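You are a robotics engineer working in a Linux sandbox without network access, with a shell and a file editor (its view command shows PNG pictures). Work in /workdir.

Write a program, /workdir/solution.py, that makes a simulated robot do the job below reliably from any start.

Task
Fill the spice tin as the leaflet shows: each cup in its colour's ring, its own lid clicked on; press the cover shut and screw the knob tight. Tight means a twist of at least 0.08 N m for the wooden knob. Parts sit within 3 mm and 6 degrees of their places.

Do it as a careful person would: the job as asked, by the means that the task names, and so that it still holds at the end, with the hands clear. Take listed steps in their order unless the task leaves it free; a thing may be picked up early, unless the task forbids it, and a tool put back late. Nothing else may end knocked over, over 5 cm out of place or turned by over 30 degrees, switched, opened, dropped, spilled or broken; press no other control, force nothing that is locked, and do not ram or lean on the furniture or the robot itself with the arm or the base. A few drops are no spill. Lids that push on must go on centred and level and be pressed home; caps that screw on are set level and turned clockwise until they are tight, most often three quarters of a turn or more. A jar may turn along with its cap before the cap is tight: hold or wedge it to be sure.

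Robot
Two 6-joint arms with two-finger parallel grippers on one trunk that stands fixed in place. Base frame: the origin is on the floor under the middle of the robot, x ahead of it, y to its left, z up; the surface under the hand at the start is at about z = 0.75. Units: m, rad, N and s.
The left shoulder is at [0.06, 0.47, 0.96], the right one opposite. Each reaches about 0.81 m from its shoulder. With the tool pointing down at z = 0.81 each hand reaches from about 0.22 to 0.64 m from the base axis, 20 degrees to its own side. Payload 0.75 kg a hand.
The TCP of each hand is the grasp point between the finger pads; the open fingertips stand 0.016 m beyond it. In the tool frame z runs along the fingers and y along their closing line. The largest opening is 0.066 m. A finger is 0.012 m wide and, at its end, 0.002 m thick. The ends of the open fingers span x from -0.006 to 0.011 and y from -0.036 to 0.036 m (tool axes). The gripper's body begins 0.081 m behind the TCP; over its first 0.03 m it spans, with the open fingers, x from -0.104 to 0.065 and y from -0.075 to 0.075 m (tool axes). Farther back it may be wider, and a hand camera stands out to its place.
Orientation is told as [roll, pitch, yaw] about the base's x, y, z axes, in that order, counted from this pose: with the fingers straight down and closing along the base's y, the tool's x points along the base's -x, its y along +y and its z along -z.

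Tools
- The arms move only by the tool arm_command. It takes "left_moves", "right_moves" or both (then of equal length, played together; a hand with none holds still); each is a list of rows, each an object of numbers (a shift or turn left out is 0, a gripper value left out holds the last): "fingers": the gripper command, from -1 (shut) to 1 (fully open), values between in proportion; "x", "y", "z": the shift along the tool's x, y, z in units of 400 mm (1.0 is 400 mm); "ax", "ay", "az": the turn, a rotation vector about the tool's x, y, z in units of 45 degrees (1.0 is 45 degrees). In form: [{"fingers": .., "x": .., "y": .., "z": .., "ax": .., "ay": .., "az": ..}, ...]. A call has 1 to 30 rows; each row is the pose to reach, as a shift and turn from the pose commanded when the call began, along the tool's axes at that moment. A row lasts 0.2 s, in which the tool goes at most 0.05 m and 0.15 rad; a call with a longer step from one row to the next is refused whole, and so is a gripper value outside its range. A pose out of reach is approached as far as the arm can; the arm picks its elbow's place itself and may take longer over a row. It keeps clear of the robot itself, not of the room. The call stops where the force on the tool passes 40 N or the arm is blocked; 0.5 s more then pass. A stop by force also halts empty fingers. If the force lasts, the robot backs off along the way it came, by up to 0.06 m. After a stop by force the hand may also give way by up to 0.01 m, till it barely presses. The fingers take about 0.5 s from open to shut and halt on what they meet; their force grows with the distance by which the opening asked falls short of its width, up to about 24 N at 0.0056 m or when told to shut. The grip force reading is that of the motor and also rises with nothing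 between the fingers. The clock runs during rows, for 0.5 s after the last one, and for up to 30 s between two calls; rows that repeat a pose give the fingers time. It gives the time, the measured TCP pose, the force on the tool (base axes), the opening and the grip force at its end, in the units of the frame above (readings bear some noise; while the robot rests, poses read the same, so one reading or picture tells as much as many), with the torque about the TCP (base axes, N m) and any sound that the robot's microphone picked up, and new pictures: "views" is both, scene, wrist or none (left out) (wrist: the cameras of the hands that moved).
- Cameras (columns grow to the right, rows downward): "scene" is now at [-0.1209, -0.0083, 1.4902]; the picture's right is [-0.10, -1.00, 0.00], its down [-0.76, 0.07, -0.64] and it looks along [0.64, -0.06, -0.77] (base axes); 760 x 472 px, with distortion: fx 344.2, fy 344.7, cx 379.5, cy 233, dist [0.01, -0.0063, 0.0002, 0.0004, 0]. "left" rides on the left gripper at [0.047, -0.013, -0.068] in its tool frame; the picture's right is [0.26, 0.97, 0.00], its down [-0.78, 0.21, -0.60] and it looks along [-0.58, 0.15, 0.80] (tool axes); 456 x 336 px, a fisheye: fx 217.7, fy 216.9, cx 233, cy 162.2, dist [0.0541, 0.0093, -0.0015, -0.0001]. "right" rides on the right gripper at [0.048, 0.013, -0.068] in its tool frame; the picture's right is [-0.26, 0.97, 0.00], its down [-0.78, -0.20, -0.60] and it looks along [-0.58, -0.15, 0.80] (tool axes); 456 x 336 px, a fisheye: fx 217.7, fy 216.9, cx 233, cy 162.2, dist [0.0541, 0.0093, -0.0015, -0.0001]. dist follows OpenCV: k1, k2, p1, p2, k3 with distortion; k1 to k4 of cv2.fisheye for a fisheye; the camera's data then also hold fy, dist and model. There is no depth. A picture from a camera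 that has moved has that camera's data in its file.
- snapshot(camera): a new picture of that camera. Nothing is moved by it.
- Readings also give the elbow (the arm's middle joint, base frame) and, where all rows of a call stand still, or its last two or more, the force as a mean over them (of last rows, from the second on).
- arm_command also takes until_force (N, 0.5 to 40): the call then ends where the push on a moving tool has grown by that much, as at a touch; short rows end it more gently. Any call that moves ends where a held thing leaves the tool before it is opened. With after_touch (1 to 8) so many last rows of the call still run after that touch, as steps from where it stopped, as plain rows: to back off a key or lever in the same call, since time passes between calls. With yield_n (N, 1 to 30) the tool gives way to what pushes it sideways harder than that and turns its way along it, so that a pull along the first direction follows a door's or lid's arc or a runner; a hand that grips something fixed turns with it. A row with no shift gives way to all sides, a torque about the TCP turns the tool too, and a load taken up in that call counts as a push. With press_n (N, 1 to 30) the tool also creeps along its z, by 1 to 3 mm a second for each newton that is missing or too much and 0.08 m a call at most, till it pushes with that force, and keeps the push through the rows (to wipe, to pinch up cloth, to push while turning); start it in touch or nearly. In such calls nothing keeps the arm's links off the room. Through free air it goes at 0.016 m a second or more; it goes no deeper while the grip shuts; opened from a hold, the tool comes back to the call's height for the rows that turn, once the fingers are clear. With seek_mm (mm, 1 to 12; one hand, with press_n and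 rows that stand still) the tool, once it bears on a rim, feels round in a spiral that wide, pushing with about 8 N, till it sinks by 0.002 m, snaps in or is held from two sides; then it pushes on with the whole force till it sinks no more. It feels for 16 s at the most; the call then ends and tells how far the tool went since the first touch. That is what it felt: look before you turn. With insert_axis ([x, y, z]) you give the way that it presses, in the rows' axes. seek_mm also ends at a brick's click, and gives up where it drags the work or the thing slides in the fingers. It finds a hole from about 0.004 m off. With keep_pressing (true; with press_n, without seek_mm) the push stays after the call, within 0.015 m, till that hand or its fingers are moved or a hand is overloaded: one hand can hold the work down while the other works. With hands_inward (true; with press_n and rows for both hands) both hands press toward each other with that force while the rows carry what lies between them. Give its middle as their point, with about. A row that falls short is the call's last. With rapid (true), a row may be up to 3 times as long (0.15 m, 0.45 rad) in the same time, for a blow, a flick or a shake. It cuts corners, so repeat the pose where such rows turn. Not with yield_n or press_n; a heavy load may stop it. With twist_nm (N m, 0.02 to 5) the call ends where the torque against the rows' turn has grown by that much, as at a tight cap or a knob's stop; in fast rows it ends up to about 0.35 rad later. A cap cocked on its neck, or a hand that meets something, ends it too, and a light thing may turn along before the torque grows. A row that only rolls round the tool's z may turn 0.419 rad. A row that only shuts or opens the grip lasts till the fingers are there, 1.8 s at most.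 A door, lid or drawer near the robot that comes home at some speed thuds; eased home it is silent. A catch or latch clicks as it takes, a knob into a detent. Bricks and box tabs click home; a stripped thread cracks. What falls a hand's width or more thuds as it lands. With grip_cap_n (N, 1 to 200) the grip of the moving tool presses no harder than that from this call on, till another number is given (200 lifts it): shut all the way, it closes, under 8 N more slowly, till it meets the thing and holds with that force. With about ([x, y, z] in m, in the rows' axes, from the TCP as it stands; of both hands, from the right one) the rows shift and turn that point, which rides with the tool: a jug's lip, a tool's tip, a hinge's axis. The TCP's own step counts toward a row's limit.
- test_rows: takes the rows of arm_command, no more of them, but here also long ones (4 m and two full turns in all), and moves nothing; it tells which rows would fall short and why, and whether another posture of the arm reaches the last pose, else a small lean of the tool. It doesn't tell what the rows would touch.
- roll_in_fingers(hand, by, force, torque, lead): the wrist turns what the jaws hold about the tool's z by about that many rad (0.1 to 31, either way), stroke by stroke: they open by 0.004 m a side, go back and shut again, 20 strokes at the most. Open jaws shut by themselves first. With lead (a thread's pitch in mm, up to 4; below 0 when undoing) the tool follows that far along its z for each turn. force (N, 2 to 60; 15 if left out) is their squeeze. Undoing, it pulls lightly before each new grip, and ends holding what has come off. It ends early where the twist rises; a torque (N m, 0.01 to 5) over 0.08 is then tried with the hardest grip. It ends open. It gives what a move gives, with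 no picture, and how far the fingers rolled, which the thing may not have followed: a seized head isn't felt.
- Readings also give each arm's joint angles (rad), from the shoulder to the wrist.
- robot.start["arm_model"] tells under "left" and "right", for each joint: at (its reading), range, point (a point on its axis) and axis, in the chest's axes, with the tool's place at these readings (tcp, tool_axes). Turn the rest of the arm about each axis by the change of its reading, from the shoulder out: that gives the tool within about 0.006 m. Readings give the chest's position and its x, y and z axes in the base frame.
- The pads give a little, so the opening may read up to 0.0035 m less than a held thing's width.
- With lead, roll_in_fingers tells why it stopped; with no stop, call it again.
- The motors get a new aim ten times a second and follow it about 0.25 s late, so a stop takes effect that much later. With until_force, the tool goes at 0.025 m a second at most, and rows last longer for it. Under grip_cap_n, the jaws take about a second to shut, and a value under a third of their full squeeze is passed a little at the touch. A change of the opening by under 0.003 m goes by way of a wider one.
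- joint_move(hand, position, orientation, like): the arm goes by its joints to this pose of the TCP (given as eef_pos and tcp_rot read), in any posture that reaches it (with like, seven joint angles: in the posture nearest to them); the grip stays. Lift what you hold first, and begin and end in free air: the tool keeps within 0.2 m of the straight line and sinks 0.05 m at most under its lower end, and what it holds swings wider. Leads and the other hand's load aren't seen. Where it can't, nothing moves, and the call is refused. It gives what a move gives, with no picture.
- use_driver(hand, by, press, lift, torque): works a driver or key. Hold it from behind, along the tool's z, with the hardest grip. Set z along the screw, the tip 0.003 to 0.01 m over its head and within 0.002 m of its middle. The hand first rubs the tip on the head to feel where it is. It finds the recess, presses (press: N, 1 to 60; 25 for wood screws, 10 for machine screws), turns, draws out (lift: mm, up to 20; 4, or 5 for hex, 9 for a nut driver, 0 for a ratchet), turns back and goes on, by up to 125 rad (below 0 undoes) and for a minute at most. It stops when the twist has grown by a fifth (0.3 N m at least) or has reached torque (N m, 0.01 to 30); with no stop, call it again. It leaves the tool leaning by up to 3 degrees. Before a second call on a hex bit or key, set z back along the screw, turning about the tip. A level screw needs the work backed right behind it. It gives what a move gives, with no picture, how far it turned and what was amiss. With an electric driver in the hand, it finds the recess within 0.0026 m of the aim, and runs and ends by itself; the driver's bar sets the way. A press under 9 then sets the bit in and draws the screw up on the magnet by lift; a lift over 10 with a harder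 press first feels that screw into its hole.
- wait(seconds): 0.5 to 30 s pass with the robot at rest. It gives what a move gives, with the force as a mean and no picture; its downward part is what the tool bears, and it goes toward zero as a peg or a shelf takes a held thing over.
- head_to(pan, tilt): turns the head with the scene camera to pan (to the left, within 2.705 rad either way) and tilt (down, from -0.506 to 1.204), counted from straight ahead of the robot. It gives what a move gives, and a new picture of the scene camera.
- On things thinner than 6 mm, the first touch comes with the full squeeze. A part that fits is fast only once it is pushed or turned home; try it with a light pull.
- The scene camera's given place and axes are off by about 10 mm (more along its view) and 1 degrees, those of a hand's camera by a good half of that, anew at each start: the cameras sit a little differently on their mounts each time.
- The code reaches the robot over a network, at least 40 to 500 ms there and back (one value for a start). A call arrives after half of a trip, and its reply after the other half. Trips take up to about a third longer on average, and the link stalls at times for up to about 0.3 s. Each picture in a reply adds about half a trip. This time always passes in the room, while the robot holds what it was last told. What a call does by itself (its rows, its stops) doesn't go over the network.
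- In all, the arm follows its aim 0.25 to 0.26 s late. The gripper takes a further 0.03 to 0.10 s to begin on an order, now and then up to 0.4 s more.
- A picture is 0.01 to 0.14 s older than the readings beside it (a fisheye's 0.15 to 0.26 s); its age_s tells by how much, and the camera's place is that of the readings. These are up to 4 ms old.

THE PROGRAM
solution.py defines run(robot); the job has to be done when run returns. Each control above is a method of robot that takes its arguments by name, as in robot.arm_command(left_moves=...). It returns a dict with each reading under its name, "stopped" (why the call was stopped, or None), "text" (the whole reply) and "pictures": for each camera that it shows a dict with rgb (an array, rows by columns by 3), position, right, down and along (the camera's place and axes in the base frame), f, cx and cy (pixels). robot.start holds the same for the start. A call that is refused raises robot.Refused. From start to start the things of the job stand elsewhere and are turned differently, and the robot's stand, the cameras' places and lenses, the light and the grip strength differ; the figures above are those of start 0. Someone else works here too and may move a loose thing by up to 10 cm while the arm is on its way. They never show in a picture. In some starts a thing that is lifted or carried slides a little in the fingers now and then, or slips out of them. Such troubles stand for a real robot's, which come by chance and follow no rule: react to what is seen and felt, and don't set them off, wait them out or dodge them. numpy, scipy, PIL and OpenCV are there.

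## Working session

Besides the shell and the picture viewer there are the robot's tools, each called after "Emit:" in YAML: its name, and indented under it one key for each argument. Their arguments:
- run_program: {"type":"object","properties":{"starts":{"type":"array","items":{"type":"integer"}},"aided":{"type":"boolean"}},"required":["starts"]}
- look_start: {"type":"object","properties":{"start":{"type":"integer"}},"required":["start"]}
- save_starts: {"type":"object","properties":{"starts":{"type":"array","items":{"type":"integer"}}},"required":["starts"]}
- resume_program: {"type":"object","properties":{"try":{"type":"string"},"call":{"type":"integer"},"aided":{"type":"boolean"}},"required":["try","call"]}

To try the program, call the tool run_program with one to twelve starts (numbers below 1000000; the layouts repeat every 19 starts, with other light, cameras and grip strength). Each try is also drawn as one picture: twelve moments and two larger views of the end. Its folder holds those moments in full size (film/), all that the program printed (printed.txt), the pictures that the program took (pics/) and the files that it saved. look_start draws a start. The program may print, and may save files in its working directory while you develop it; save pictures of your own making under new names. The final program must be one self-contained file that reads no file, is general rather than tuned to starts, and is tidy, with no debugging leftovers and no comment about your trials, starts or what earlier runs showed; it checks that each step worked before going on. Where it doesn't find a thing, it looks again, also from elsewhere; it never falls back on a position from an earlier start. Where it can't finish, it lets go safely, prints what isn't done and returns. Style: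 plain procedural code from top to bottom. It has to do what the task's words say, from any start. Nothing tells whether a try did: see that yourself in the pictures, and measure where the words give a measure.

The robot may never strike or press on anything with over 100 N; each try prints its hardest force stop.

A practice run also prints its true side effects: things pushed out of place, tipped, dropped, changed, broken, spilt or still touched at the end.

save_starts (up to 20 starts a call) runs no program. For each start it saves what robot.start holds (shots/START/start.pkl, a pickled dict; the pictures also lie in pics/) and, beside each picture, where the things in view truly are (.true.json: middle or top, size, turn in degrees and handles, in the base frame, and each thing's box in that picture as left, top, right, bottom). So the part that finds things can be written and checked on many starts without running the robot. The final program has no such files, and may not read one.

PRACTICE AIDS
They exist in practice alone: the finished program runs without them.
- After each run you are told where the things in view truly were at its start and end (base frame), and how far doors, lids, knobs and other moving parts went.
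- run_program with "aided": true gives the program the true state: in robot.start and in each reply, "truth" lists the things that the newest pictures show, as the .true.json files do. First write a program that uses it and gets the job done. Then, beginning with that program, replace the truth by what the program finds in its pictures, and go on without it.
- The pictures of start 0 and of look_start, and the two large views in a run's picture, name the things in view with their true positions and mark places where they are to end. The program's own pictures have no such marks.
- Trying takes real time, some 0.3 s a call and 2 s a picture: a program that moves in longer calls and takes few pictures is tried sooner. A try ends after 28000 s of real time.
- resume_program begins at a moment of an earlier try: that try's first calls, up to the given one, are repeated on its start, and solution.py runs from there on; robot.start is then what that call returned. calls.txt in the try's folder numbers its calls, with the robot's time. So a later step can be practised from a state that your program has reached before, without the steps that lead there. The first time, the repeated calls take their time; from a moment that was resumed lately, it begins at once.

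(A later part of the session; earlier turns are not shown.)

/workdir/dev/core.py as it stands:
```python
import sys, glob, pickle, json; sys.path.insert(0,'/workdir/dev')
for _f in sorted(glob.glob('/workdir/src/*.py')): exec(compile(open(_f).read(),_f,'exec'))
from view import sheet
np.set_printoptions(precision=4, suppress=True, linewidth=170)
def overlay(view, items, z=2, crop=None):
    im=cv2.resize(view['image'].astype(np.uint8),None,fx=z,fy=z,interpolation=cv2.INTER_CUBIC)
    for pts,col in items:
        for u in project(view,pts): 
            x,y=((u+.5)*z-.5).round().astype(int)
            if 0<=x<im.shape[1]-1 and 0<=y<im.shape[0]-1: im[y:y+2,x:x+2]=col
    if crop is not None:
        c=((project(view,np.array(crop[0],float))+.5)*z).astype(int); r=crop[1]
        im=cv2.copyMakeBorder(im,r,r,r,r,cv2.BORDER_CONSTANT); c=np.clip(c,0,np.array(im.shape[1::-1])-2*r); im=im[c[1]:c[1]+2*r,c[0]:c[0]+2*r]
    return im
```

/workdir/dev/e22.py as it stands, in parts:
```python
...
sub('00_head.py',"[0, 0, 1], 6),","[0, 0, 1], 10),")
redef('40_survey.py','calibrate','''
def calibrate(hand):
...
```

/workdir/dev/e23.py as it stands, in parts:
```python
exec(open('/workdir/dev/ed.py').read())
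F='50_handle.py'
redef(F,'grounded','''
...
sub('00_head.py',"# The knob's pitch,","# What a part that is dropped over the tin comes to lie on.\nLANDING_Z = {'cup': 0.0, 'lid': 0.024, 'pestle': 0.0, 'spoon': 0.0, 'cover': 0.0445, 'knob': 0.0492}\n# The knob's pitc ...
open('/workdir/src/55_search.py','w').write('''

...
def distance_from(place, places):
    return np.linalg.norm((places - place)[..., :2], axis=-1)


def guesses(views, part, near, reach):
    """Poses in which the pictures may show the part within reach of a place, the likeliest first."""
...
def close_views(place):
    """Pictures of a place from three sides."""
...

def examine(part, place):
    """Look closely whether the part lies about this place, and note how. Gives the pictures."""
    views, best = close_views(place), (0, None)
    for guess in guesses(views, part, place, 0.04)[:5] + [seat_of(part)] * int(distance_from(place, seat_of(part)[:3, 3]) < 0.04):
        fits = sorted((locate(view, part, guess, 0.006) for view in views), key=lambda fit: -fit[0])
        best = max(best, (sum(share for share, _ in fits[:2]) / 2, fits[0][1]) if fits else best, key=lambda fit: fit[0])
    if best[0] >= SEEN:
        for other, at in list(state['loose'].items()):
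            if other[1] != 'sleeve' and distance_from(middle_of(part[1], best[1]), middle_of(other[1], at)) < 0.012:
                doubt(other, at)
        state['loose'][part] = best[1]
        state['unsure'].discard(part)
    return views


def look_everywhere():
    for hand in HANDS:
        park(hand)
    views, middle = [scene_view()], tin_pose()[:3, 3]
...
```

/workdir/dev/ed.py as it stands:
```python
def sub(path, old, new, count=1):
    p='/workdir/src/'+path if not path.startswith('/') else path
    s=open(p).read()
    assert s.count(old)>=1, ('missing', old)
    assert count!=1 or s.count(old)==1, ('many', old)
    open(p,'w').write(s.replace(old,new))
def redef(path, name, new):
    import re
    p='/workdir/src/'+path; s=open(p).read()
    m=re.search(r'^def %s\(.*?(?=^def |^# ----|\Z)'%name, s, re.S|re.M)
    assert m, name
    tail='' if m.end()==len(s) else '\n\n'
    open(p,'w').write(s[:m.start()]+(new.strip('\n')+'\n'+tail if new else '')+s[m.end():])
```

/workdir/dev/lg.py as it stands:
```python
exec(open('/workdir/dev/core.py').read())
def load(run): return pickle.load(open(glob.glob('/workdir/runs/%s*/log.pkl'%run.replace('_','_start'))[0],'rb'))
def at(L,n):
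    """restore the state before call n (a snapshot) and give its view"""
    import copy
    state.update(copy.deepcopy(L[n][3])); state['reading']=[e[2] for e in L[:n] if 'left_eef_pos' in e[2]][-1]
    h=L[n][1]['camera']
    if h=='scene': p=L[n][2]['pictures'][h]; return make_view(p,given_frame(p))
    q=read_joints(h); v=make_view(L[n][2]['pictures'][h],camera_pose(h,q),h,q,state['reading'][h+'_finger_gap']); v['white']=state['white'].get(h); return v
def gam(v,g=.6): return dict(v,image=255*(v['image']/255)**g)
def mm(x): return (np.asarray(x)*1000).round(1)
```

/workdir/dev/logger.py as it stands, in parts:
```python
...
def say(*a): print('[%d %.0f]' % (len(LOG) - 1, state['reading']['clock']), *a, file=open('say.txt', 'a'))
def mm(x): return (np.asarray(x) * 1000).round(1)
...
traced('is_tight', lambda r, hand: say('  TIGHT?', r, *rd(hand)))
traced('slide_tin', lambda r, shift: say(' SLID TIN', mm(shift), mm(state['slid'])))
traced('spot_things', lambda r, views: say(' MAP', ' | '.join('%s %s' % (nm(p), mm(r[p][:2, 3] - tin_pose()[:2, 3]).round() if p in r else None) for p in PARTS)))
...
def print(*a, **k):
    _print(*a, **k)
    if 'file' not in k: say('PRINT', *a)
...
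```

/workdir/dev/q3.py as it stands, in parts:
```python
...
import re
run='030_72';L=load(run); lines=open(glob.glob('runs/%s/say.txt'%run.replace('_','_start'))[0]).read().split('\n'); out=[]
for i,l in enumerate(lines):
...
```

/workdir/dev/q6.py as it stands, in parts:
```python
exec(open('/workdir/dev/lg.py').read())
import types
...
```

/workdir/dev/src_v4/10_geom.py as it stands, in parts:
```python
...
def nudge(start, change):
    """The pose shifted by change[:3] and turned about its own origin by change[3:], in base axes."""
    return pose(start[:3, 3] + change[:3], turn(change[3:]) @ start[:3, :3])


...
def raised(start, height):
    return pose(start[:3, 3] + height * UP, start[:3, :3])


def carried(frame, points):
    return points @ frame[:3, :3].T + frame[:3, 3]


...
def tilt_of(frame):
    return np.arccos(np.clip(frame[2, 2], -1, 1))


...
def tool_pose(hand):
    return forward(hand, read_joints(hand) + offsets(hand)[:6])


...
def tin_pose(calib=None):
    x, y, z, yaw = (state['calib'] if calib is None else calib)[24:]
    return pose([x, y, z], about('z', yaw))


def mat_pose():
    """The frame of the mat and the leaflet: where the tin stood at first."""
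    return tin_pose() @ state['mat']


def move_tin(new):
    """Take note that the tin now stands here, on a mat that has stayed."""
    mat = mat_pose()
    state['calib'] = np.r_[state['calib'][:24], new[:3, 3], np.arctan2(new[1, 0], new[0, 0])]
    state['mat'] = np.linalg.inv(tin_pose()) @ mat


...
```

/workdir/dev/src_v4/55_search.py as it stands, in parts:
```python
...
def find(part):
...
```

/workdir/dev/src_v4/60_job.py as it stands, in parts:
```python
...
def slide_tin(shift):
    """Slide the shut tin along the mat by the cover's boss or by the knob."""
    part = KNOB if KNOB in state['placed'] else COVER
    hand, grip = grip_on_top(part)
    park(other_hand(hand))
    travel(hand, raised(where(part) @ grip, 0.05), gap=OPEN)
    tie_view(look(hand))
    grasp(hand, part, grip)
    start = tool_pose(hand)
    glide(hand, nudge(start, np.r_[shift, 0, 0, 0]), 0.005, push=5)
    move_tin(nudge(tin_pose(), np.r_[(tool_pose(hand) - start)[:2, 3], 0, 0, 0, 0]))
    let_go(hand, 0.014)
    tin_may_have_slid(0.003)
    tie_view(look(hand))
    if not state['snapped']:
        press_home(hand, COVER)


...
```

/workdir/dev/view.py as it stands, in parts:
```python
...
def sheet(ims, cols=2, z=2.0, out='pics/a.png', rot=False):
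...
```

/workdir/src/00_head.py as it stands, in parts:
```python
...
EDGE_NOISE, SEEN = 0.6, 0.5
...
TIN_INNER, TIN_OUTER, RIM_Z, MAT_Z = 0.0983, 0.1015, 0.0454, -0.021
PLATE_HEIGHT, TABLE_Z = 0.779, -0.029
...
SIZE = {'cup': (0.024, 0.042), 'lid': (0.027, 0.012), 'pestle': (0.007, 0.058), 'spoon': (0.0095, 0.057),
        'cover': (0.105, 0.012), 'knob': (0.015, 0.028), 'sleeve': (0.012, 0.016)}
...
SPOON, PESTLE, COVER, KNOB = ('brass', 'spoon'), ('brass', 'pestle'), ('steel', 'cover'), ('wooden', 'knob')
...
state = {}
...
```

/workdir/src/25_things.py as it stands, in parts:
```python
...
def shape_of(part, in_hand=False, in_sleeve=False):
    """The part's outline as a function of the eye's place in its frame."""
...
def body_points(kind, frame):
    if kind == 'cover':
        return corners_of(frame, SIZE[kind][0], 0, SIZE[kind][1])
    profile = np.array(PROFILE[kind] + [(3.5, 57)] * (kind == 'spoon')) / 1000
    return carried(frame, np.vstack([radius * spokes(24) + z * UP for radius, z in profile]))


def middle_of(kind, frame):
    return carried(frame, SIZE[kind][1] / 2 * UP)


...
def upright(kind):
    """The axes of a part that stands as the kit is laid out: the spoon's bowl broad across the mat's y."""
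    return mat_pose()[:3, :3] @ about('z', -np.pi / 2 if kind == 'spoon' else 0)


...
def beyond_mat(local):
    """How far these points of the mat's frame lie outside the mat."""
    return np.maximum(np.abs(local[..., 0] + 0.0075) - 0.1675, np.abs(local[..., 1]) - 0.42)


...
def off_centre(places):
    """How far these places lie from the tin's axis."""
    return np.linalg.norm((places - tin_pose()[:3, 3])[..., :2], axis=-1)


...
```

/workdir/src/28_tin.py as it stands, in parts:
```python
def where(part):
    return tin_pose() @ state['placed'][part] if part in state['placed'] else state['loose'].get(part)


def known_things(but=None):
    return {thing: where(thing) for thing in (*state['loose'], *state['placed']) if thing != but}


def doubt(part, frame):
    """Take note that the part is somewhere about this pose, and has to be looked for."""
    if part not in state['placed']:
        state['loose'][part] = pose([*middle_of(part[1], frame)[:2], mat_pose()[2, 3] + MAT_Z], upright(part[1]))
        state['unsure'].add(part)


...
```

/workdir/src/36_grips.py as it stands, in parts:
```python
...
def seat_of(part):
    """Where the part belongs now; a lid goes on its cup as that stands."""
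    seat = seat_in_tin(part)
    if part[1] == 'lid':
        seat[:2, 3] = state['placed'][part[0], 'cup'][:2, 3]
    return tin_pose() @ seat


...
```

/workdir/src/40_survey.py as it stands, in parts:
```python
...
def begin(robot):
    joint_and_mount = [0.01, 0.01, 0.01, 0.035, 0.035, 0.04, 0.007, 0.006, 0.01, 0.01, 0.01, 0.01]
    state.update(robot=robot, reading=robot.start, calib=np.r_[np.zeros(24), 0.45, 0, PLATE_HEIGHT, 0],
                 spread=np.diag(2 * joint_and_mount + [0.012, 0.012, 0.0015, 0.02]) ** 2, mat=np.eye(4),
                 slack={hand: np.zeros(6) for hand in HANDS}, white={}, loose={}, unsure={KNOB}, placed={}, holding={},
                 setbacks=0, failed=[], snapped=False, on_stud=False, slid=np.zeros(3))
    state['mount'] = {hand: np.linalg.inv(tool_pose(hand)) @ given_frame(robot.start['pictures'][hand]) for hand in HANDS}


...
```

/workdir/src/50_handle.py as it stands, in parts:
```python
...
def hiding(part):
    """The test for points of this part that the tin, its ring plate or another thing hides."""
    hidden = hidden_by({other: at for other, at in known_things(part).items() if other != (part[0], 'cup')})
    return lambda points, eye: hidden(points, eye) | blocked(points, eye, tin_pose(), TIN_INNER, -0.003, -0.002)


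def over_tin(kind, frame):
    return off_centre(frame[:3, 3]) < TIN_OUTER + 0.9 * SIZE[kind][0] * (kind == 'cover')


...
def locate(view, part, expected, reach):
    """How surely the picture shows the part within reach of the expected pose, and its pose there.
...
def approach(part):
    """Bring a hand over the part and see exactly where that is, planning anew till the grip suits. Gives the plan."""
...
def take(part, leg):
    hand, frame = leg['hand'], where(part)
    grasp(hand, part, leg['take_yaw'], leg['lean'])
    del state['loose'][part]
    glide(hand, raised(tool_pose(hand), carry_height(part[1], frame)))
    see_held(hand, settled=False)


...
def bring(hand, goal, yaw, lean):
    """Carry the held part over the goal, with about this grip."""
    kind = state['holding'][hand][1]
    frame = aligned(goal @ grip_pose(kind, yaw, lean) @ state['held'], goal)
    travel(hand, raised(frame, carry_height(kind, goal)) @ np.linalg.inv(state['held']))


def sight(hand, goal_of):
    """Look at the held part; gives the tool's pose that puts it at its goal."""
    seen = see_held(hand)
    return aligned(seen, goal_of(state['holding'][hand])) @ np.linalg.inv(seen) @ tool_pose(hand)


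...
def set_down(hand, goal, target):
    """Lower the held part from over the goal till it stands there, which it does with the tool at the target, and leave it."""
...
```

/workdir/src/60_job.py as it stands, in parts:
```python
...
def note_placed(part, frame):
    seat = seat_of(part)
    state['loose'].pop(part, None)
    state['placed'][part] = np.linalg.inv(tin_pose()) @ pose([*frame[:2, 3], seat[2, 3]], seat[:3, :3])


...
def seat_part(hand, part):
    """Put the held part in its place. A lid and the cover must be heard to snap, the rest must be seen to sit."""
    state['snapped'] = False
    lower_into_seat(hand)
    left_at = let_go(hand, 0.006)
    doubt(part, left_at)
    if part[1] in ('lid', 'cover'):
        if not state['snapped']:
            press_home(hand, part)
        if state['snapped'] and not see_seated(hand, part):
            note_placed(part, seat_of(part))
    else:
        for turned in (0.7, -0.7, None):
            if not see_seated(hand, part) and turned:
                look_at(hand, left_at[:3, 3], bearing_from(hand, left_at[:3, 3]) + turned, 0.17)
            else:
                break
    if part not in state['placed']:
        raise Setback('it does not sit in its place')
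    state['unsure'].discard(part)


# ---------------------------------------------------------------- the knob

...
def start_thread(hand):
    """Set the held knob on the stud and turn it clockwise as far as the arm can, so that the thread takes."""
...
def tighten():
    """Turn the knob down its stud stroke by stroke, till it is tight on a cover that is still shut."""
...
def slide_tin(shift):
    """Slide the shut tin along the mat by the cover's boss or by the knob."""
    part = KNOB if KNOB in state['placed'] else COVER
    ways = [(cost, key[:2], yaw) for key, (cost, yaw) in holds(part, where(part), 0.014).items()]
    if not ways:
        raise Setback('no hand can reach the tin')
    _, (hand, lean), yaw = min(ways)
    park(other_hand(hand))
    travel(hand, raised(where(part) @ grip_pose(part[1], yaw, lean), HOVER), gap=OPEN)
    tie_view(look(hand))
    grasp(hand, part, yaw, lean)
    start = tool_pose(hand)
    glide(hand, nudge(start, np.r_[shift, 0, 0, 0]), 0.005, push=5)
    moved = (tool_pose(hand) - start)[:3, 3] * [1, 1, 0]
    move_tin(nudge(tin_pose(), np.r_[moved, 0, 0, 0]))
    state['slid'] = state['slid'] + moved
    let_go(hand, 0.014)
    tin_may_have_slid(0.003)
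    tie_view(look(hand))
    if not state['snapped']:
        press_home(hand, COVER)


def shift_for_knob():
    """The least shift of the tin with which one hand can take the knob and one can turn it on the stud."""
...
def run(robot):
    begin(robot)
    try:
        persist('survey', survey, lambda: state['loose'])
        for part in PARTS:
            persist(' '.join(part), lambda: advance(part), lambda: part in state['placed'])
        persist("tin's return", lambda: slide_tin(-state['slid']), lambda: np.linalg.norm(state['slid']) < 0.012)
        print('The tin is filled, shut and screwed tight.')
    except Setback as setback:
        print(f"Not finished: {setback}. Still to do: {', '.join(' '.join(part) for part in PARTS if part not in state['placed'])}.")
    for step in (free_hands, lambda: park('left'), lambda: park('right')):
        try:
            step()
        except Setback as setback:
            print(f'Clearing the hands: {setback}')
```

```bash
cd /workdir && cat > dev/e24.py <<'E'
exec(open('/workdir/dev/ed.py').read())
F='60_job.py'
sub(F,'''    moved = (tool_pose(hand) - start)[:3, 3] * [1, 1, 0]
    move_tin(nudge(tin_pose(), np.r_[moved, 0, 0, 0]))
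    state['slid'] = state['slid'] + moved
''','''    move_tin(nudge(tin_pose(), np.r_[(tool_pose(hand) - start)[:2, 3], 0, 0, 0, 0]))
''')
sub(F,'''lambda: slide_tin(-state['slid']), lambda: np.linalg.norm(state['slid']) < 0.012)''','''lambda: slide_tin((mat_pose() - tin_pose())[:3, 3]), lambda: off_centre(mat_pose()[:3, 3]) < 0.016)''')
sub('40_survey.py',", slid=np.zeros(3)","")
redef(F,'advance','''
def found_in_place(part):
    """Is the part, just found again, in its hole or on its stud already?"""
    miss = (where(part) - seat_of(part))[:3, 3]
    if part[1] in ('lid', 'cover') or tilt_of(where(part)) > 0.12 or np.hypot(*miss[:2]) > 0.004:
        return False
    if part == KNOB:
        del state['loose'][part]
        state['on_stud'] = True
    elif miss[2] < 0.005:
        note_placed(part, where(part))
    return part not in state['loose']


def advance(part):
    """Take the part one leg on its way."""
    if part == KNOB and state['on_stud']:
        tighten()
        return
    if part not in state['loose'] or part in state['unsure']:
        find(part)
        if found_in_place(part):
            return
    if part == KNOB and not over_tin('knob', where(part)) and (shift := shift_for_knob()).any():
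        slide_tin(shift)
    leg = approach(part)
    hand, goal = leg['hand'], seat_of(part) if leg['stopover'] is None else leg['stopover']
    take(part, leg)
    bring(hand, goal, leg['leave_yaw'], leg['lean'])
    if leg['stopover'] is not None:
        set_down(hand, goal, sight(hand, lambda part: goal))
    elif part == KNOB:
        start_thread(hand)
    else:
        seat_part(hand, part)
''')
sub(F,"    state['unsure'].discard(part)\n\n\n# ---","\n\n# ---")
sub(F,"    state['loose'].pop(part, None)\n    state['placed']","    state['loose'].pop(part, None)\n    state['unsure'].discard(part)\n    state['placed']")
sub('50_handle.py',"known_things(part).items() if other != (part[0], 'cup')})","known_things(part).items()\n                        if other != (part[0], 'cup') and other not in state['unsure']})")
redef('55_search.py','examine','''
def examine(part, place):
    """Look closely whether the part lies about this place, and note how. Gives the pictures.

    A part of the same colour that is mapped there may have been mistaken for it."""
    for other, at in list(state['loose'].items()):
        if other[0] == part[0] and distance_from(place, at[:3, 3]) < 0.015:
            doubt(other, at)
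    views, best, seat = close_views(place), (0, None), seat_of(part)
    for guess in guesses(views, part, place, 0.04)[:5] + [seat] * int(distance_from(place, seat[:3, 3]) < 0.04):
        fits = sorted((locate(view, part, guess, 0.006) for view in views), key=lambda fit: -fit[0])
        if (sureness := sum(share for share, _ in fits[:2]) / 2) > best[0]:
            best = (sureness, fits[0][1])
    if best[0] >= SEEN:
        state['loose'][part] = best[1]
        state['unsure'].discard(part)
    return views
''')
sub('/workdir/dev/logger.py',"mm(state['slid'])","mm(state['mat'][:3, 3])")
sub('/workdir/dev/lg.py',"state.update(copy.deepcopy(L[n][3]));","state.update(unsure=set(),failed=[],setbacks=0,on_stud=False); state.update(copy.deepcopy(L[n][3]));")
E
python dev/e24.py; cat > dev/t10.py <<'E'
# every logged locate again, with the present code
exec(open('/workdir/dev/lg.py').read())
import re,time
for run in sys.argv[1:]:
    L=load(run); S=[]; t0=time.time()
    for l in open(glob.glob('runs/%s/say.txt'%run.replace('_','_start'))[0]):
        m=re.match(r'\[(\d+) \d+\]   locate (\w+)-(\w+) (True|False) ([\d.]+).*vs truth \[(.*?)\] (\S+)',l)
        if not m: continue
        n=int(m.group(1)); part=m.group(2),m.group(3); v=at(L,n)
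        if part not in state['loose'] or n>900: continue
        T=[t for e in L[:n+1] for t in e[2].get('truth',[]) or [] if t['name'].split()[0]==part[0] and t['name'].split()[-1]==part[1]][-1]
        e=state['loose'][part].copy()
        if part==SPOON and tilt_of(e)<0.6 and abs(e[0,0])>0.9: e[:3,:3]=upright('spoon')
        share,seen=locate(v,part,e,0.02); err=mm(middle_of(part[1],seen)-T['centre']); old=np.array(m.group(6).split(),float); S.append(share)
        if (share>=SEEN)!=(m.group(4)=='True') or share>=SEEN and (np.linalg.norm(err-old)>2.5 or abs(np.degrees(tilt_of(seen))-T['tilt'])>1.5 or share<0.65):
            print(run,n,*part,'new %.2f'%share,err,'tilt %.1f'%np.degrees(tilt_of(seen)),'| old',m.group(4),m.group(5),old,'true tilt',T['tilt'])
    print(run,len(S),'median %.2f'%np.median(S),'%.1fs each'%((time.time()-t0)/len(S)))
E
(python dev/t10.py 030_57 030_59 030_60 030_61 030_63 030_64 > /tmp/a.txt &  python dev/t10.py 030_65 030_66 030_68 030_69 030_74 > /tmp/b.txt; wait); cat /tmp/a.txt /tmp/b.txt
```

```text
030_57 80 brass spoon new 0.75 [-5.2 -4.9  0.5] tilt 0.1 | old True 0.55 [-5.6 -0.1  0.5] true tilt 0
030_57 386 yellow lid new 0.76 [-5.5 -0.7 -0.8] tilt 10.2 | old True 0.77 [-5.4 -0.4 -1.2] true tilt 13
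030_57 507 blue lid new 0.63 [-4.  -2.1  0.6] tilt 0.1 | old True 0.63 [-4.  -2.1  0.5] true tilt 0
030_57 21 median 0.82 0.1s each
030_59 59 brass spoon new 0.51 [  1.8 -12.8  -0.3] tilt 0.0 | old True 0.55 [  0.6 -11.1  -0.3] true tilt 0
030_59 78 brass spoon new 0.60 [-2.1 -8.1 -0.3] tilt 0.0 | old False 0.43 [  3.9 -18.1  -0.2] true tilt 0
030_59 80 brass spoon new 0.53 [ -1.4 -22.7  -0.3] tilt 0.1 | old True 0.62 [ -1.4 -20.2  -0.3] true tilt 0
030_59 142 brass spoon new 0.38 [ -5.9 -24.4  32.3] tilt 0.1 | old True 0.50 [ -5.9 -26.9  32.3] true tilt 90
030_59 146 brass spoon new 0.40 [ -4.2 -31.5  32.3] tilt 0.0 | old True 0.51 [ -3.6 -35.   32.3] true tilt 90
030_59 180 brass spoon new 0.35 [ -5.2 -33.5  32.2] tilt 0.0 | old True 0.56 [ -5.5 -43.9  32.2] true tilt 90
030_59 215 brass spoon new 0.33 [ -3.9 -32.2  32.2] tilt 0.0 | old True 0.56 [ -4.3 -35.2  32.2] true tilt 90
030_59 42 median 0.78 0.1s each
030_60 54 brass spoon new 0.60 [ 2.8 -8.1  1.4] tilt 0.0 | old True 0.53 [ 2.5 -3.5  1.4] true tilt 0
030_60 78 black cup new 0.63 [ 3.5 -6.7  0.8] tilt 15.4 | old True 0.65 [ 3.5 -6.7  0.8] true tilt 17
030_60 312 brown lid new 0.97 [ 3.2 -6.7  1.1] tilt 8.9 | old True 0.89 [ 3.8 -6.4  1.1] true tilt 11
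030_60 19 median 0.92 0.1s each
030_61 56 brass spoon new 0.78 [ 7.1 -4.1  1.3] tilt 0.0 | old False 0.47 [ 5.9 -2.9  1.3] true tilt 0
030_61 58 brass spoon new 0.85 [ 6.6 -4.4  1.3] tilt 0.0 | old False 0.41 [ 5.8 -4.9  1.3] true tilt 0
030_61 60 brass spoon new 0.64 [ 6.8 -3.9  1.3] tilt 0.0 | old False 0.48 [ 5.7 -3.7  1.3] true tilt 0
030_61 22 median 0.84 0.1s each
030_63 89 brass spoon new 0.43 [ 10.7 -12.7   1.8] tilt 0.1 | old True 0.52 [ 14.3 -20.5   1.7] true tilt 0
030_63 91 brass spoon new 0.53 [ 11.8 -16.1   1.8] tilt 0.0 | old False 0.46 [ 11.6 -12.9   1.7] true tilt 0
030_63 93 brass spoon new 0.51 [  5.7 -16.    1.8] tilt 0.0 | old False 0.45 [  4.2 -13.5   1.7] true tilt 0
030_63 124 brass spoon new 0.51 [  3.8 -15.8   2.1] tilt 0.0 | old True 0.54 [  3.3 -13.9   2.1] true tilt 0
030_63 159 brass spoon new 0.54 [  4.7 -14.7   2.2] tilt 0.0 | old False 0.46 [  4.2 -12.4   2.2] true tilt 0
030_63 192 brass spoon new 0.48 [  4.2 -16.1   2.4] tilt 0.0 | old True 0.57 [  3.  -18.7   2.4] true tilt 0
030_63 228 brass spoon new 0.52 [  4.5 -14.3   2.5] tilt 0.0 | old False 0.30 [  4.5 -11.5   2.5] true tilt 0
030_63 292 yellow cup new 0.59 [3.8 2.2 2.6] tilt 0.1 | old True 0.59 [3.8 2.2 2.5] true tilt 0
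030_63 338 brown cup new 0.62 [5.2 0.8 2.4] tilt 16.4 | old True 0.63 [5.2 0.7 2.4] true tilt 20
030_63 340 brown cup new 0.64 [6.7 0.7 2.9] tilt 18.2 | old True 0.69 [6.7 0.7 3.4] true tilt 20
030_63 403 green cup new 0.53 [ 2.2  1.6 -1.7] tilt 0.1 | old True 0.52 [ 2.2  1.6 -1.7] true tilt 15
030_63 838 yellow lid new 0.93 [14.2  3.3  0.1] tilt 10.8 | old True 0.93 [14.2  3.3  0.1] true tilt 16
030_63 85 median 0.40 0.1s each
030_64 59 brass spoon new 0.79 [-8.6  0.   1.7] tilt 0.0 | old True 0.61 [-9.5  3.6  1.7] true tilt 0
030_64 212 green cup new 0.83 [-8.3  1.2  0.3] tilt 12.1 | old True 0.83 [-8.2  1.3  0.2] true tilt 16
030_64 17 median 0.90 0.1s each
030_65 56 brass spoon new 0.80 [ 3.1 -6.   1.9] tilt 0.1 | old True 0.61 [ 2.6 -2.3  1.9] true tilt 0
030_65 20 median 0.87 0.1s each
030_66 264 black lid new 0.64 [-2.6  7.9  0.8] tilt 10.3 | old True 0.67 [-2.3  7.4  0. ] true tilt 14
030_66 21 median 0.84 0.1s each
030_68 274 yellow lid new 0.89 [ 0.3  1.9 -0.7] tilt 12.5 | old True 0.87 [ 0.3  2.1 -0.9] true tilt 16
030_68 381 blue lid new 0.97 [-2.4 -2.8 -2.1] tilt 7.3 | old True 0.91 [-2.5 -2.8 -2.2] true tilt 14
030_68 20 median 0.91 0.1s each
030_69 58 brass spoon new 0.74 [ 0.9 -4.6  0.7] tilt 0.0 | old True 0.52 [-0.2 -1.9  0.7] true tilt 0
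030_69 85 black cup new 0.67 [-0.3 -2.7  0.3] tilt 13.0 | old True 0.72 [-0.3 -2.5  1. ] true tilt 16
030_69 459 blue lid new 0.94 [ 0.6 -1.   0.1] tilt 13.5 | old True 0.92 [ 0.7 -1.5 -0.8] true tilt 16
030_69 21 median 0.88 0.1s each
030_74 57 brass spoon new 0.87 [ 2.1 -4.8  0.3] tilt 0.1 | old False 0.47 [ 1.4 -3.   0.3] true tilt 0
030_74 519 blue lid new 1.00 [ 2.8 -3.4 -3.3] tilt 8.8 | old True 0.95 [ 2.7 -3.4 -3.5] true tilt 16
030_74 24 median 0.89 0.1s each
```

```bash
cd /workdir && sed -i "s/or share<0.65):/or share<0.65) or part[1] in ('cover','knob'):/" dev/t10.py && python dev/t10.py 030_57 030_69 030_74 030_66 030_68 030_65 030_61 | grep "cover\|knob"; cat > dev/q7.py <<'E'
exec(open('/workdir/dev/lg.py').read())
L=load(sys.argv[1]); ims=[]
f0=fit_outline; R=[]
def fit_outline(*a,**k):
    r=f0(*a,**k); R.append(r); return r
part=tuple(sys.argv[2].split('-'))
for n in map(int,sys.argv[3:]):
    v=at(L,n); R.clear(); share,seen=locate(v,part,state['loose'][part],0.02)
    print(n,share,[('%.2f'%r[2],'%.0f'%np.degrees(tilt_of(r[0]))) for r in R],'beyond',beyond_mat(carried(np.linalg.inv(mat_pose()),seen[:3,3])),state['mat'][:2,3])
    ims.append(overlay(gam(v),[(carried(seen,shape_of(part)(carried(np.linalg.inv(seen),v['frame'][:3,3]))[:,:3]),(255,0,255))],3,(middle_of(part[1],seen),260))[::-1,::-1])
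sheet(ims,3,1)
E
python dev/q7.py 030_63 green-cup 403;python dev/q7.py 030_68 blue-lid 381
```

```text
030_74 707 wooden knob new 0.94 [-0.6 -2.6 -0.1] tilt 0.1 | old True 0.94 [-0.6 -2.6 -0.1] true tilt 0
030_74 724 wooden knob new 0.76 [ 0.5 -1.7 -0.2] tilt 0.0 | old True 0.76 [ 0.5 -1.7 -0.2] true tilt 0
403 0.5315315315315315 [('0.53', '0')] beyond -0.013437048535911517 [0. 0.]
381 0.96875 [('0.78', '0'), ('0.94', '5'), ('0.97', '7'), ('0.95', '9'), ('0.88', '10'), ('0.86', '9'), ('0.88', '7')] beyond 0.004560543275713924 [0. 0.]
```

```bash
cd /workdir && cat > dev/e25.py <<'E'
exec(open('/workdir/dev/ed.py').read())
F='50_handle.py'
redef(F,'step_tilt','''
def beyond_edge(frame):
    return beyond_mat(carried(np.linalg.inv(mat_pose()), frame[:3, 3]))


def step_tilt(kind, frame):
    """How far a part may lean at this pose because it stands across the mat's edge, or on something in the tin."""
    at_edge = -0.025 < beyond_edge(frame) < SIZE[kind][0] + 0.02 and kind not in ('pestle', 'spoon')
    return min(0.22, 0.005 / SIZE[kind][0]) if at_edge or over_tin(kind, frame) else 0
''')
redef(F,'grounded','''
def grounded(kind, frame):
    """The pose moved up or down till the part rests on the mat or the table; at the edge, on whichever is nearer."""
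    if over_tin(kind, frame):
        return frame
    lowest, lean = body_points(kind, frame)[:, 2].min() - mat_pose()[2, 3], step_tilt(kind, frame)
    on_mat = lowest > MAT_Z - 0.0055 and not lean < 2 * tilt_of(frame) < 1.2 if lean else beyond_edge(frame) < 0.012
    return raised(frame, (MAT_Z if on_mat else TABLE_Z) - lowest)
''')
E
python dev/e25.py; grep -h "locate steel" runs/030_start{57,69,74}/say.txt | cut -c1-150| head -20;  python dev/q7.py 030_63 green-cup 403;  python dev/q7.py 030_74 steel-cover 572 605; python dev/q7.py 030_69 steel-cover 504;  python dev/q7.py 030_57 steel-cover 567; python - <<'E'
import pickle
for r in (57,69,74):
    L=pickle.load(open('/workdir/runs/030_start%d/log.pkl'%r,'rb'))
    print([t for e in L[:3] for t in e[2].get('truth',[]) or [] if 'cover' in t['name']][:1])
E
```

```text
[567 1101]   locate steel-cover True 0.54 85 col 1.00 moved [-2.   2.8  0.1] tilt [ 0. -0.]
[504 851]   locate steel-cover True 0.55 88 col 1.00 moved [ 0.8 -1.1  0.6] tilt [-0. -0.]
[535 909]   locate steel-cover False 0.49 77 col 1.00 moved [-1.4 -2.3  1.9] tilt [ 2. -2.]
[537 911]   locate steel-cover True 0.66 100 col 1.00 moved [-7.1 10.5  0. ] tilt [-0. -0.]
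[572 987]   locate steel-cover True 0.53 75 col 1.00 moved [-9.   1.5  4.9] tilt [ 0. -0.]
[605 1048]   locate steel-cover False 0.43 63 col 1.00 moved [-1.   3.7 -2.1] tilt [ 3.8 -0.1]
[630 1100]   locate steel-cover False 0.33 48 col 1.00 moved [-5.   1.8  0.2] tilt [ 0.9 -1.6]
[655 1151]   locate steel-cover False 0.32 46 col 1.00 moved [-5.1  1.7  0.6] tilt [ 0.1 -0.2]
[680 1203]   locate steel-cover False 0.39 56 col 1.00 moved [-3.2  2.3 -0.6] tilt [ 1.  -1.2]
[705 1254]   locate steel-cover False 0.37 54 col 1.00 moved [-1.8  2.  -1.1] tilt [ 3.4 -1.6]
403 0.8532110091743119 [('0.53', '0'), ('0.57', '17'), ('0.52', '11'), ('0.44', '9'), ('0.84', '15'), ('0.85', '15'), ('0.62', '12')] beyond -0.022869642850917 [0. 0.]
572 0.7152317880794702 [('0.53', '0'), ('0.58', '3'), ('0.72', '4'), ('0.67', '3'), ('0.54', '2'), ('0.50', '2'), ('0.32', '3')] beyond 0.01320170209459462 [ 0.0003 -0.0003]
605 0.7034482758620689 [('0.43', '0'), ('0.54', '3'), ('0.70', '4'), ('0.56', '3'), ('0.28', '3'), ('0.28', '2'), ('0.32', '2')] beyond 0.018833999596051115 [ 0.0003 -0.0003]
504 0.55 [('0.55', '0')] beyond -0.020882613160127406 [0. 0.]
567 0.5641025641025641 [('0.56', '0')] beyond -0.04435648466729336 [ 0.0019 -0.002 ]
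[]
[]
[]
```

```bash
cd /workdir && cat > dev/q8.py <<'E'
exec(open('/workdir/dev/lg.py').read())
ims=[]
for a in sys.argv[1:]:
    run,part,n=a.split(':'); L=load(run); part=tuple(part.split('-')); v=at(L,int(n)); share,seen=locate(v,part,state['loose'][part],0.02)
    t=np.linspace(-1,1,200)[:,None]; edge=np.vstack([np.hstack([-0.0075+0.1675*x+0*t,0.42*y+0*t,0*t+MAT_Z]) for x,y in ((t,1),(t,-1),(1,t),(-1,t))])
    ims.append(overlay(gam(v),[(carried(seen,shape_of(part)(carried(np.linalg.inv(seen),v['frame'][:3,3]))[:,:3]),(255,0,255)),(carried(mat_pose(),edge),(0,255,0))],2)[::-1,::-1])
sheet(ims,2,0.85)
E
python dev/q8.py 030_63:green-cup:403 030_74:steel-cover:572 030_69:steel-cover:504 030_57:steel-cover:567
```

```text
(no output)
```

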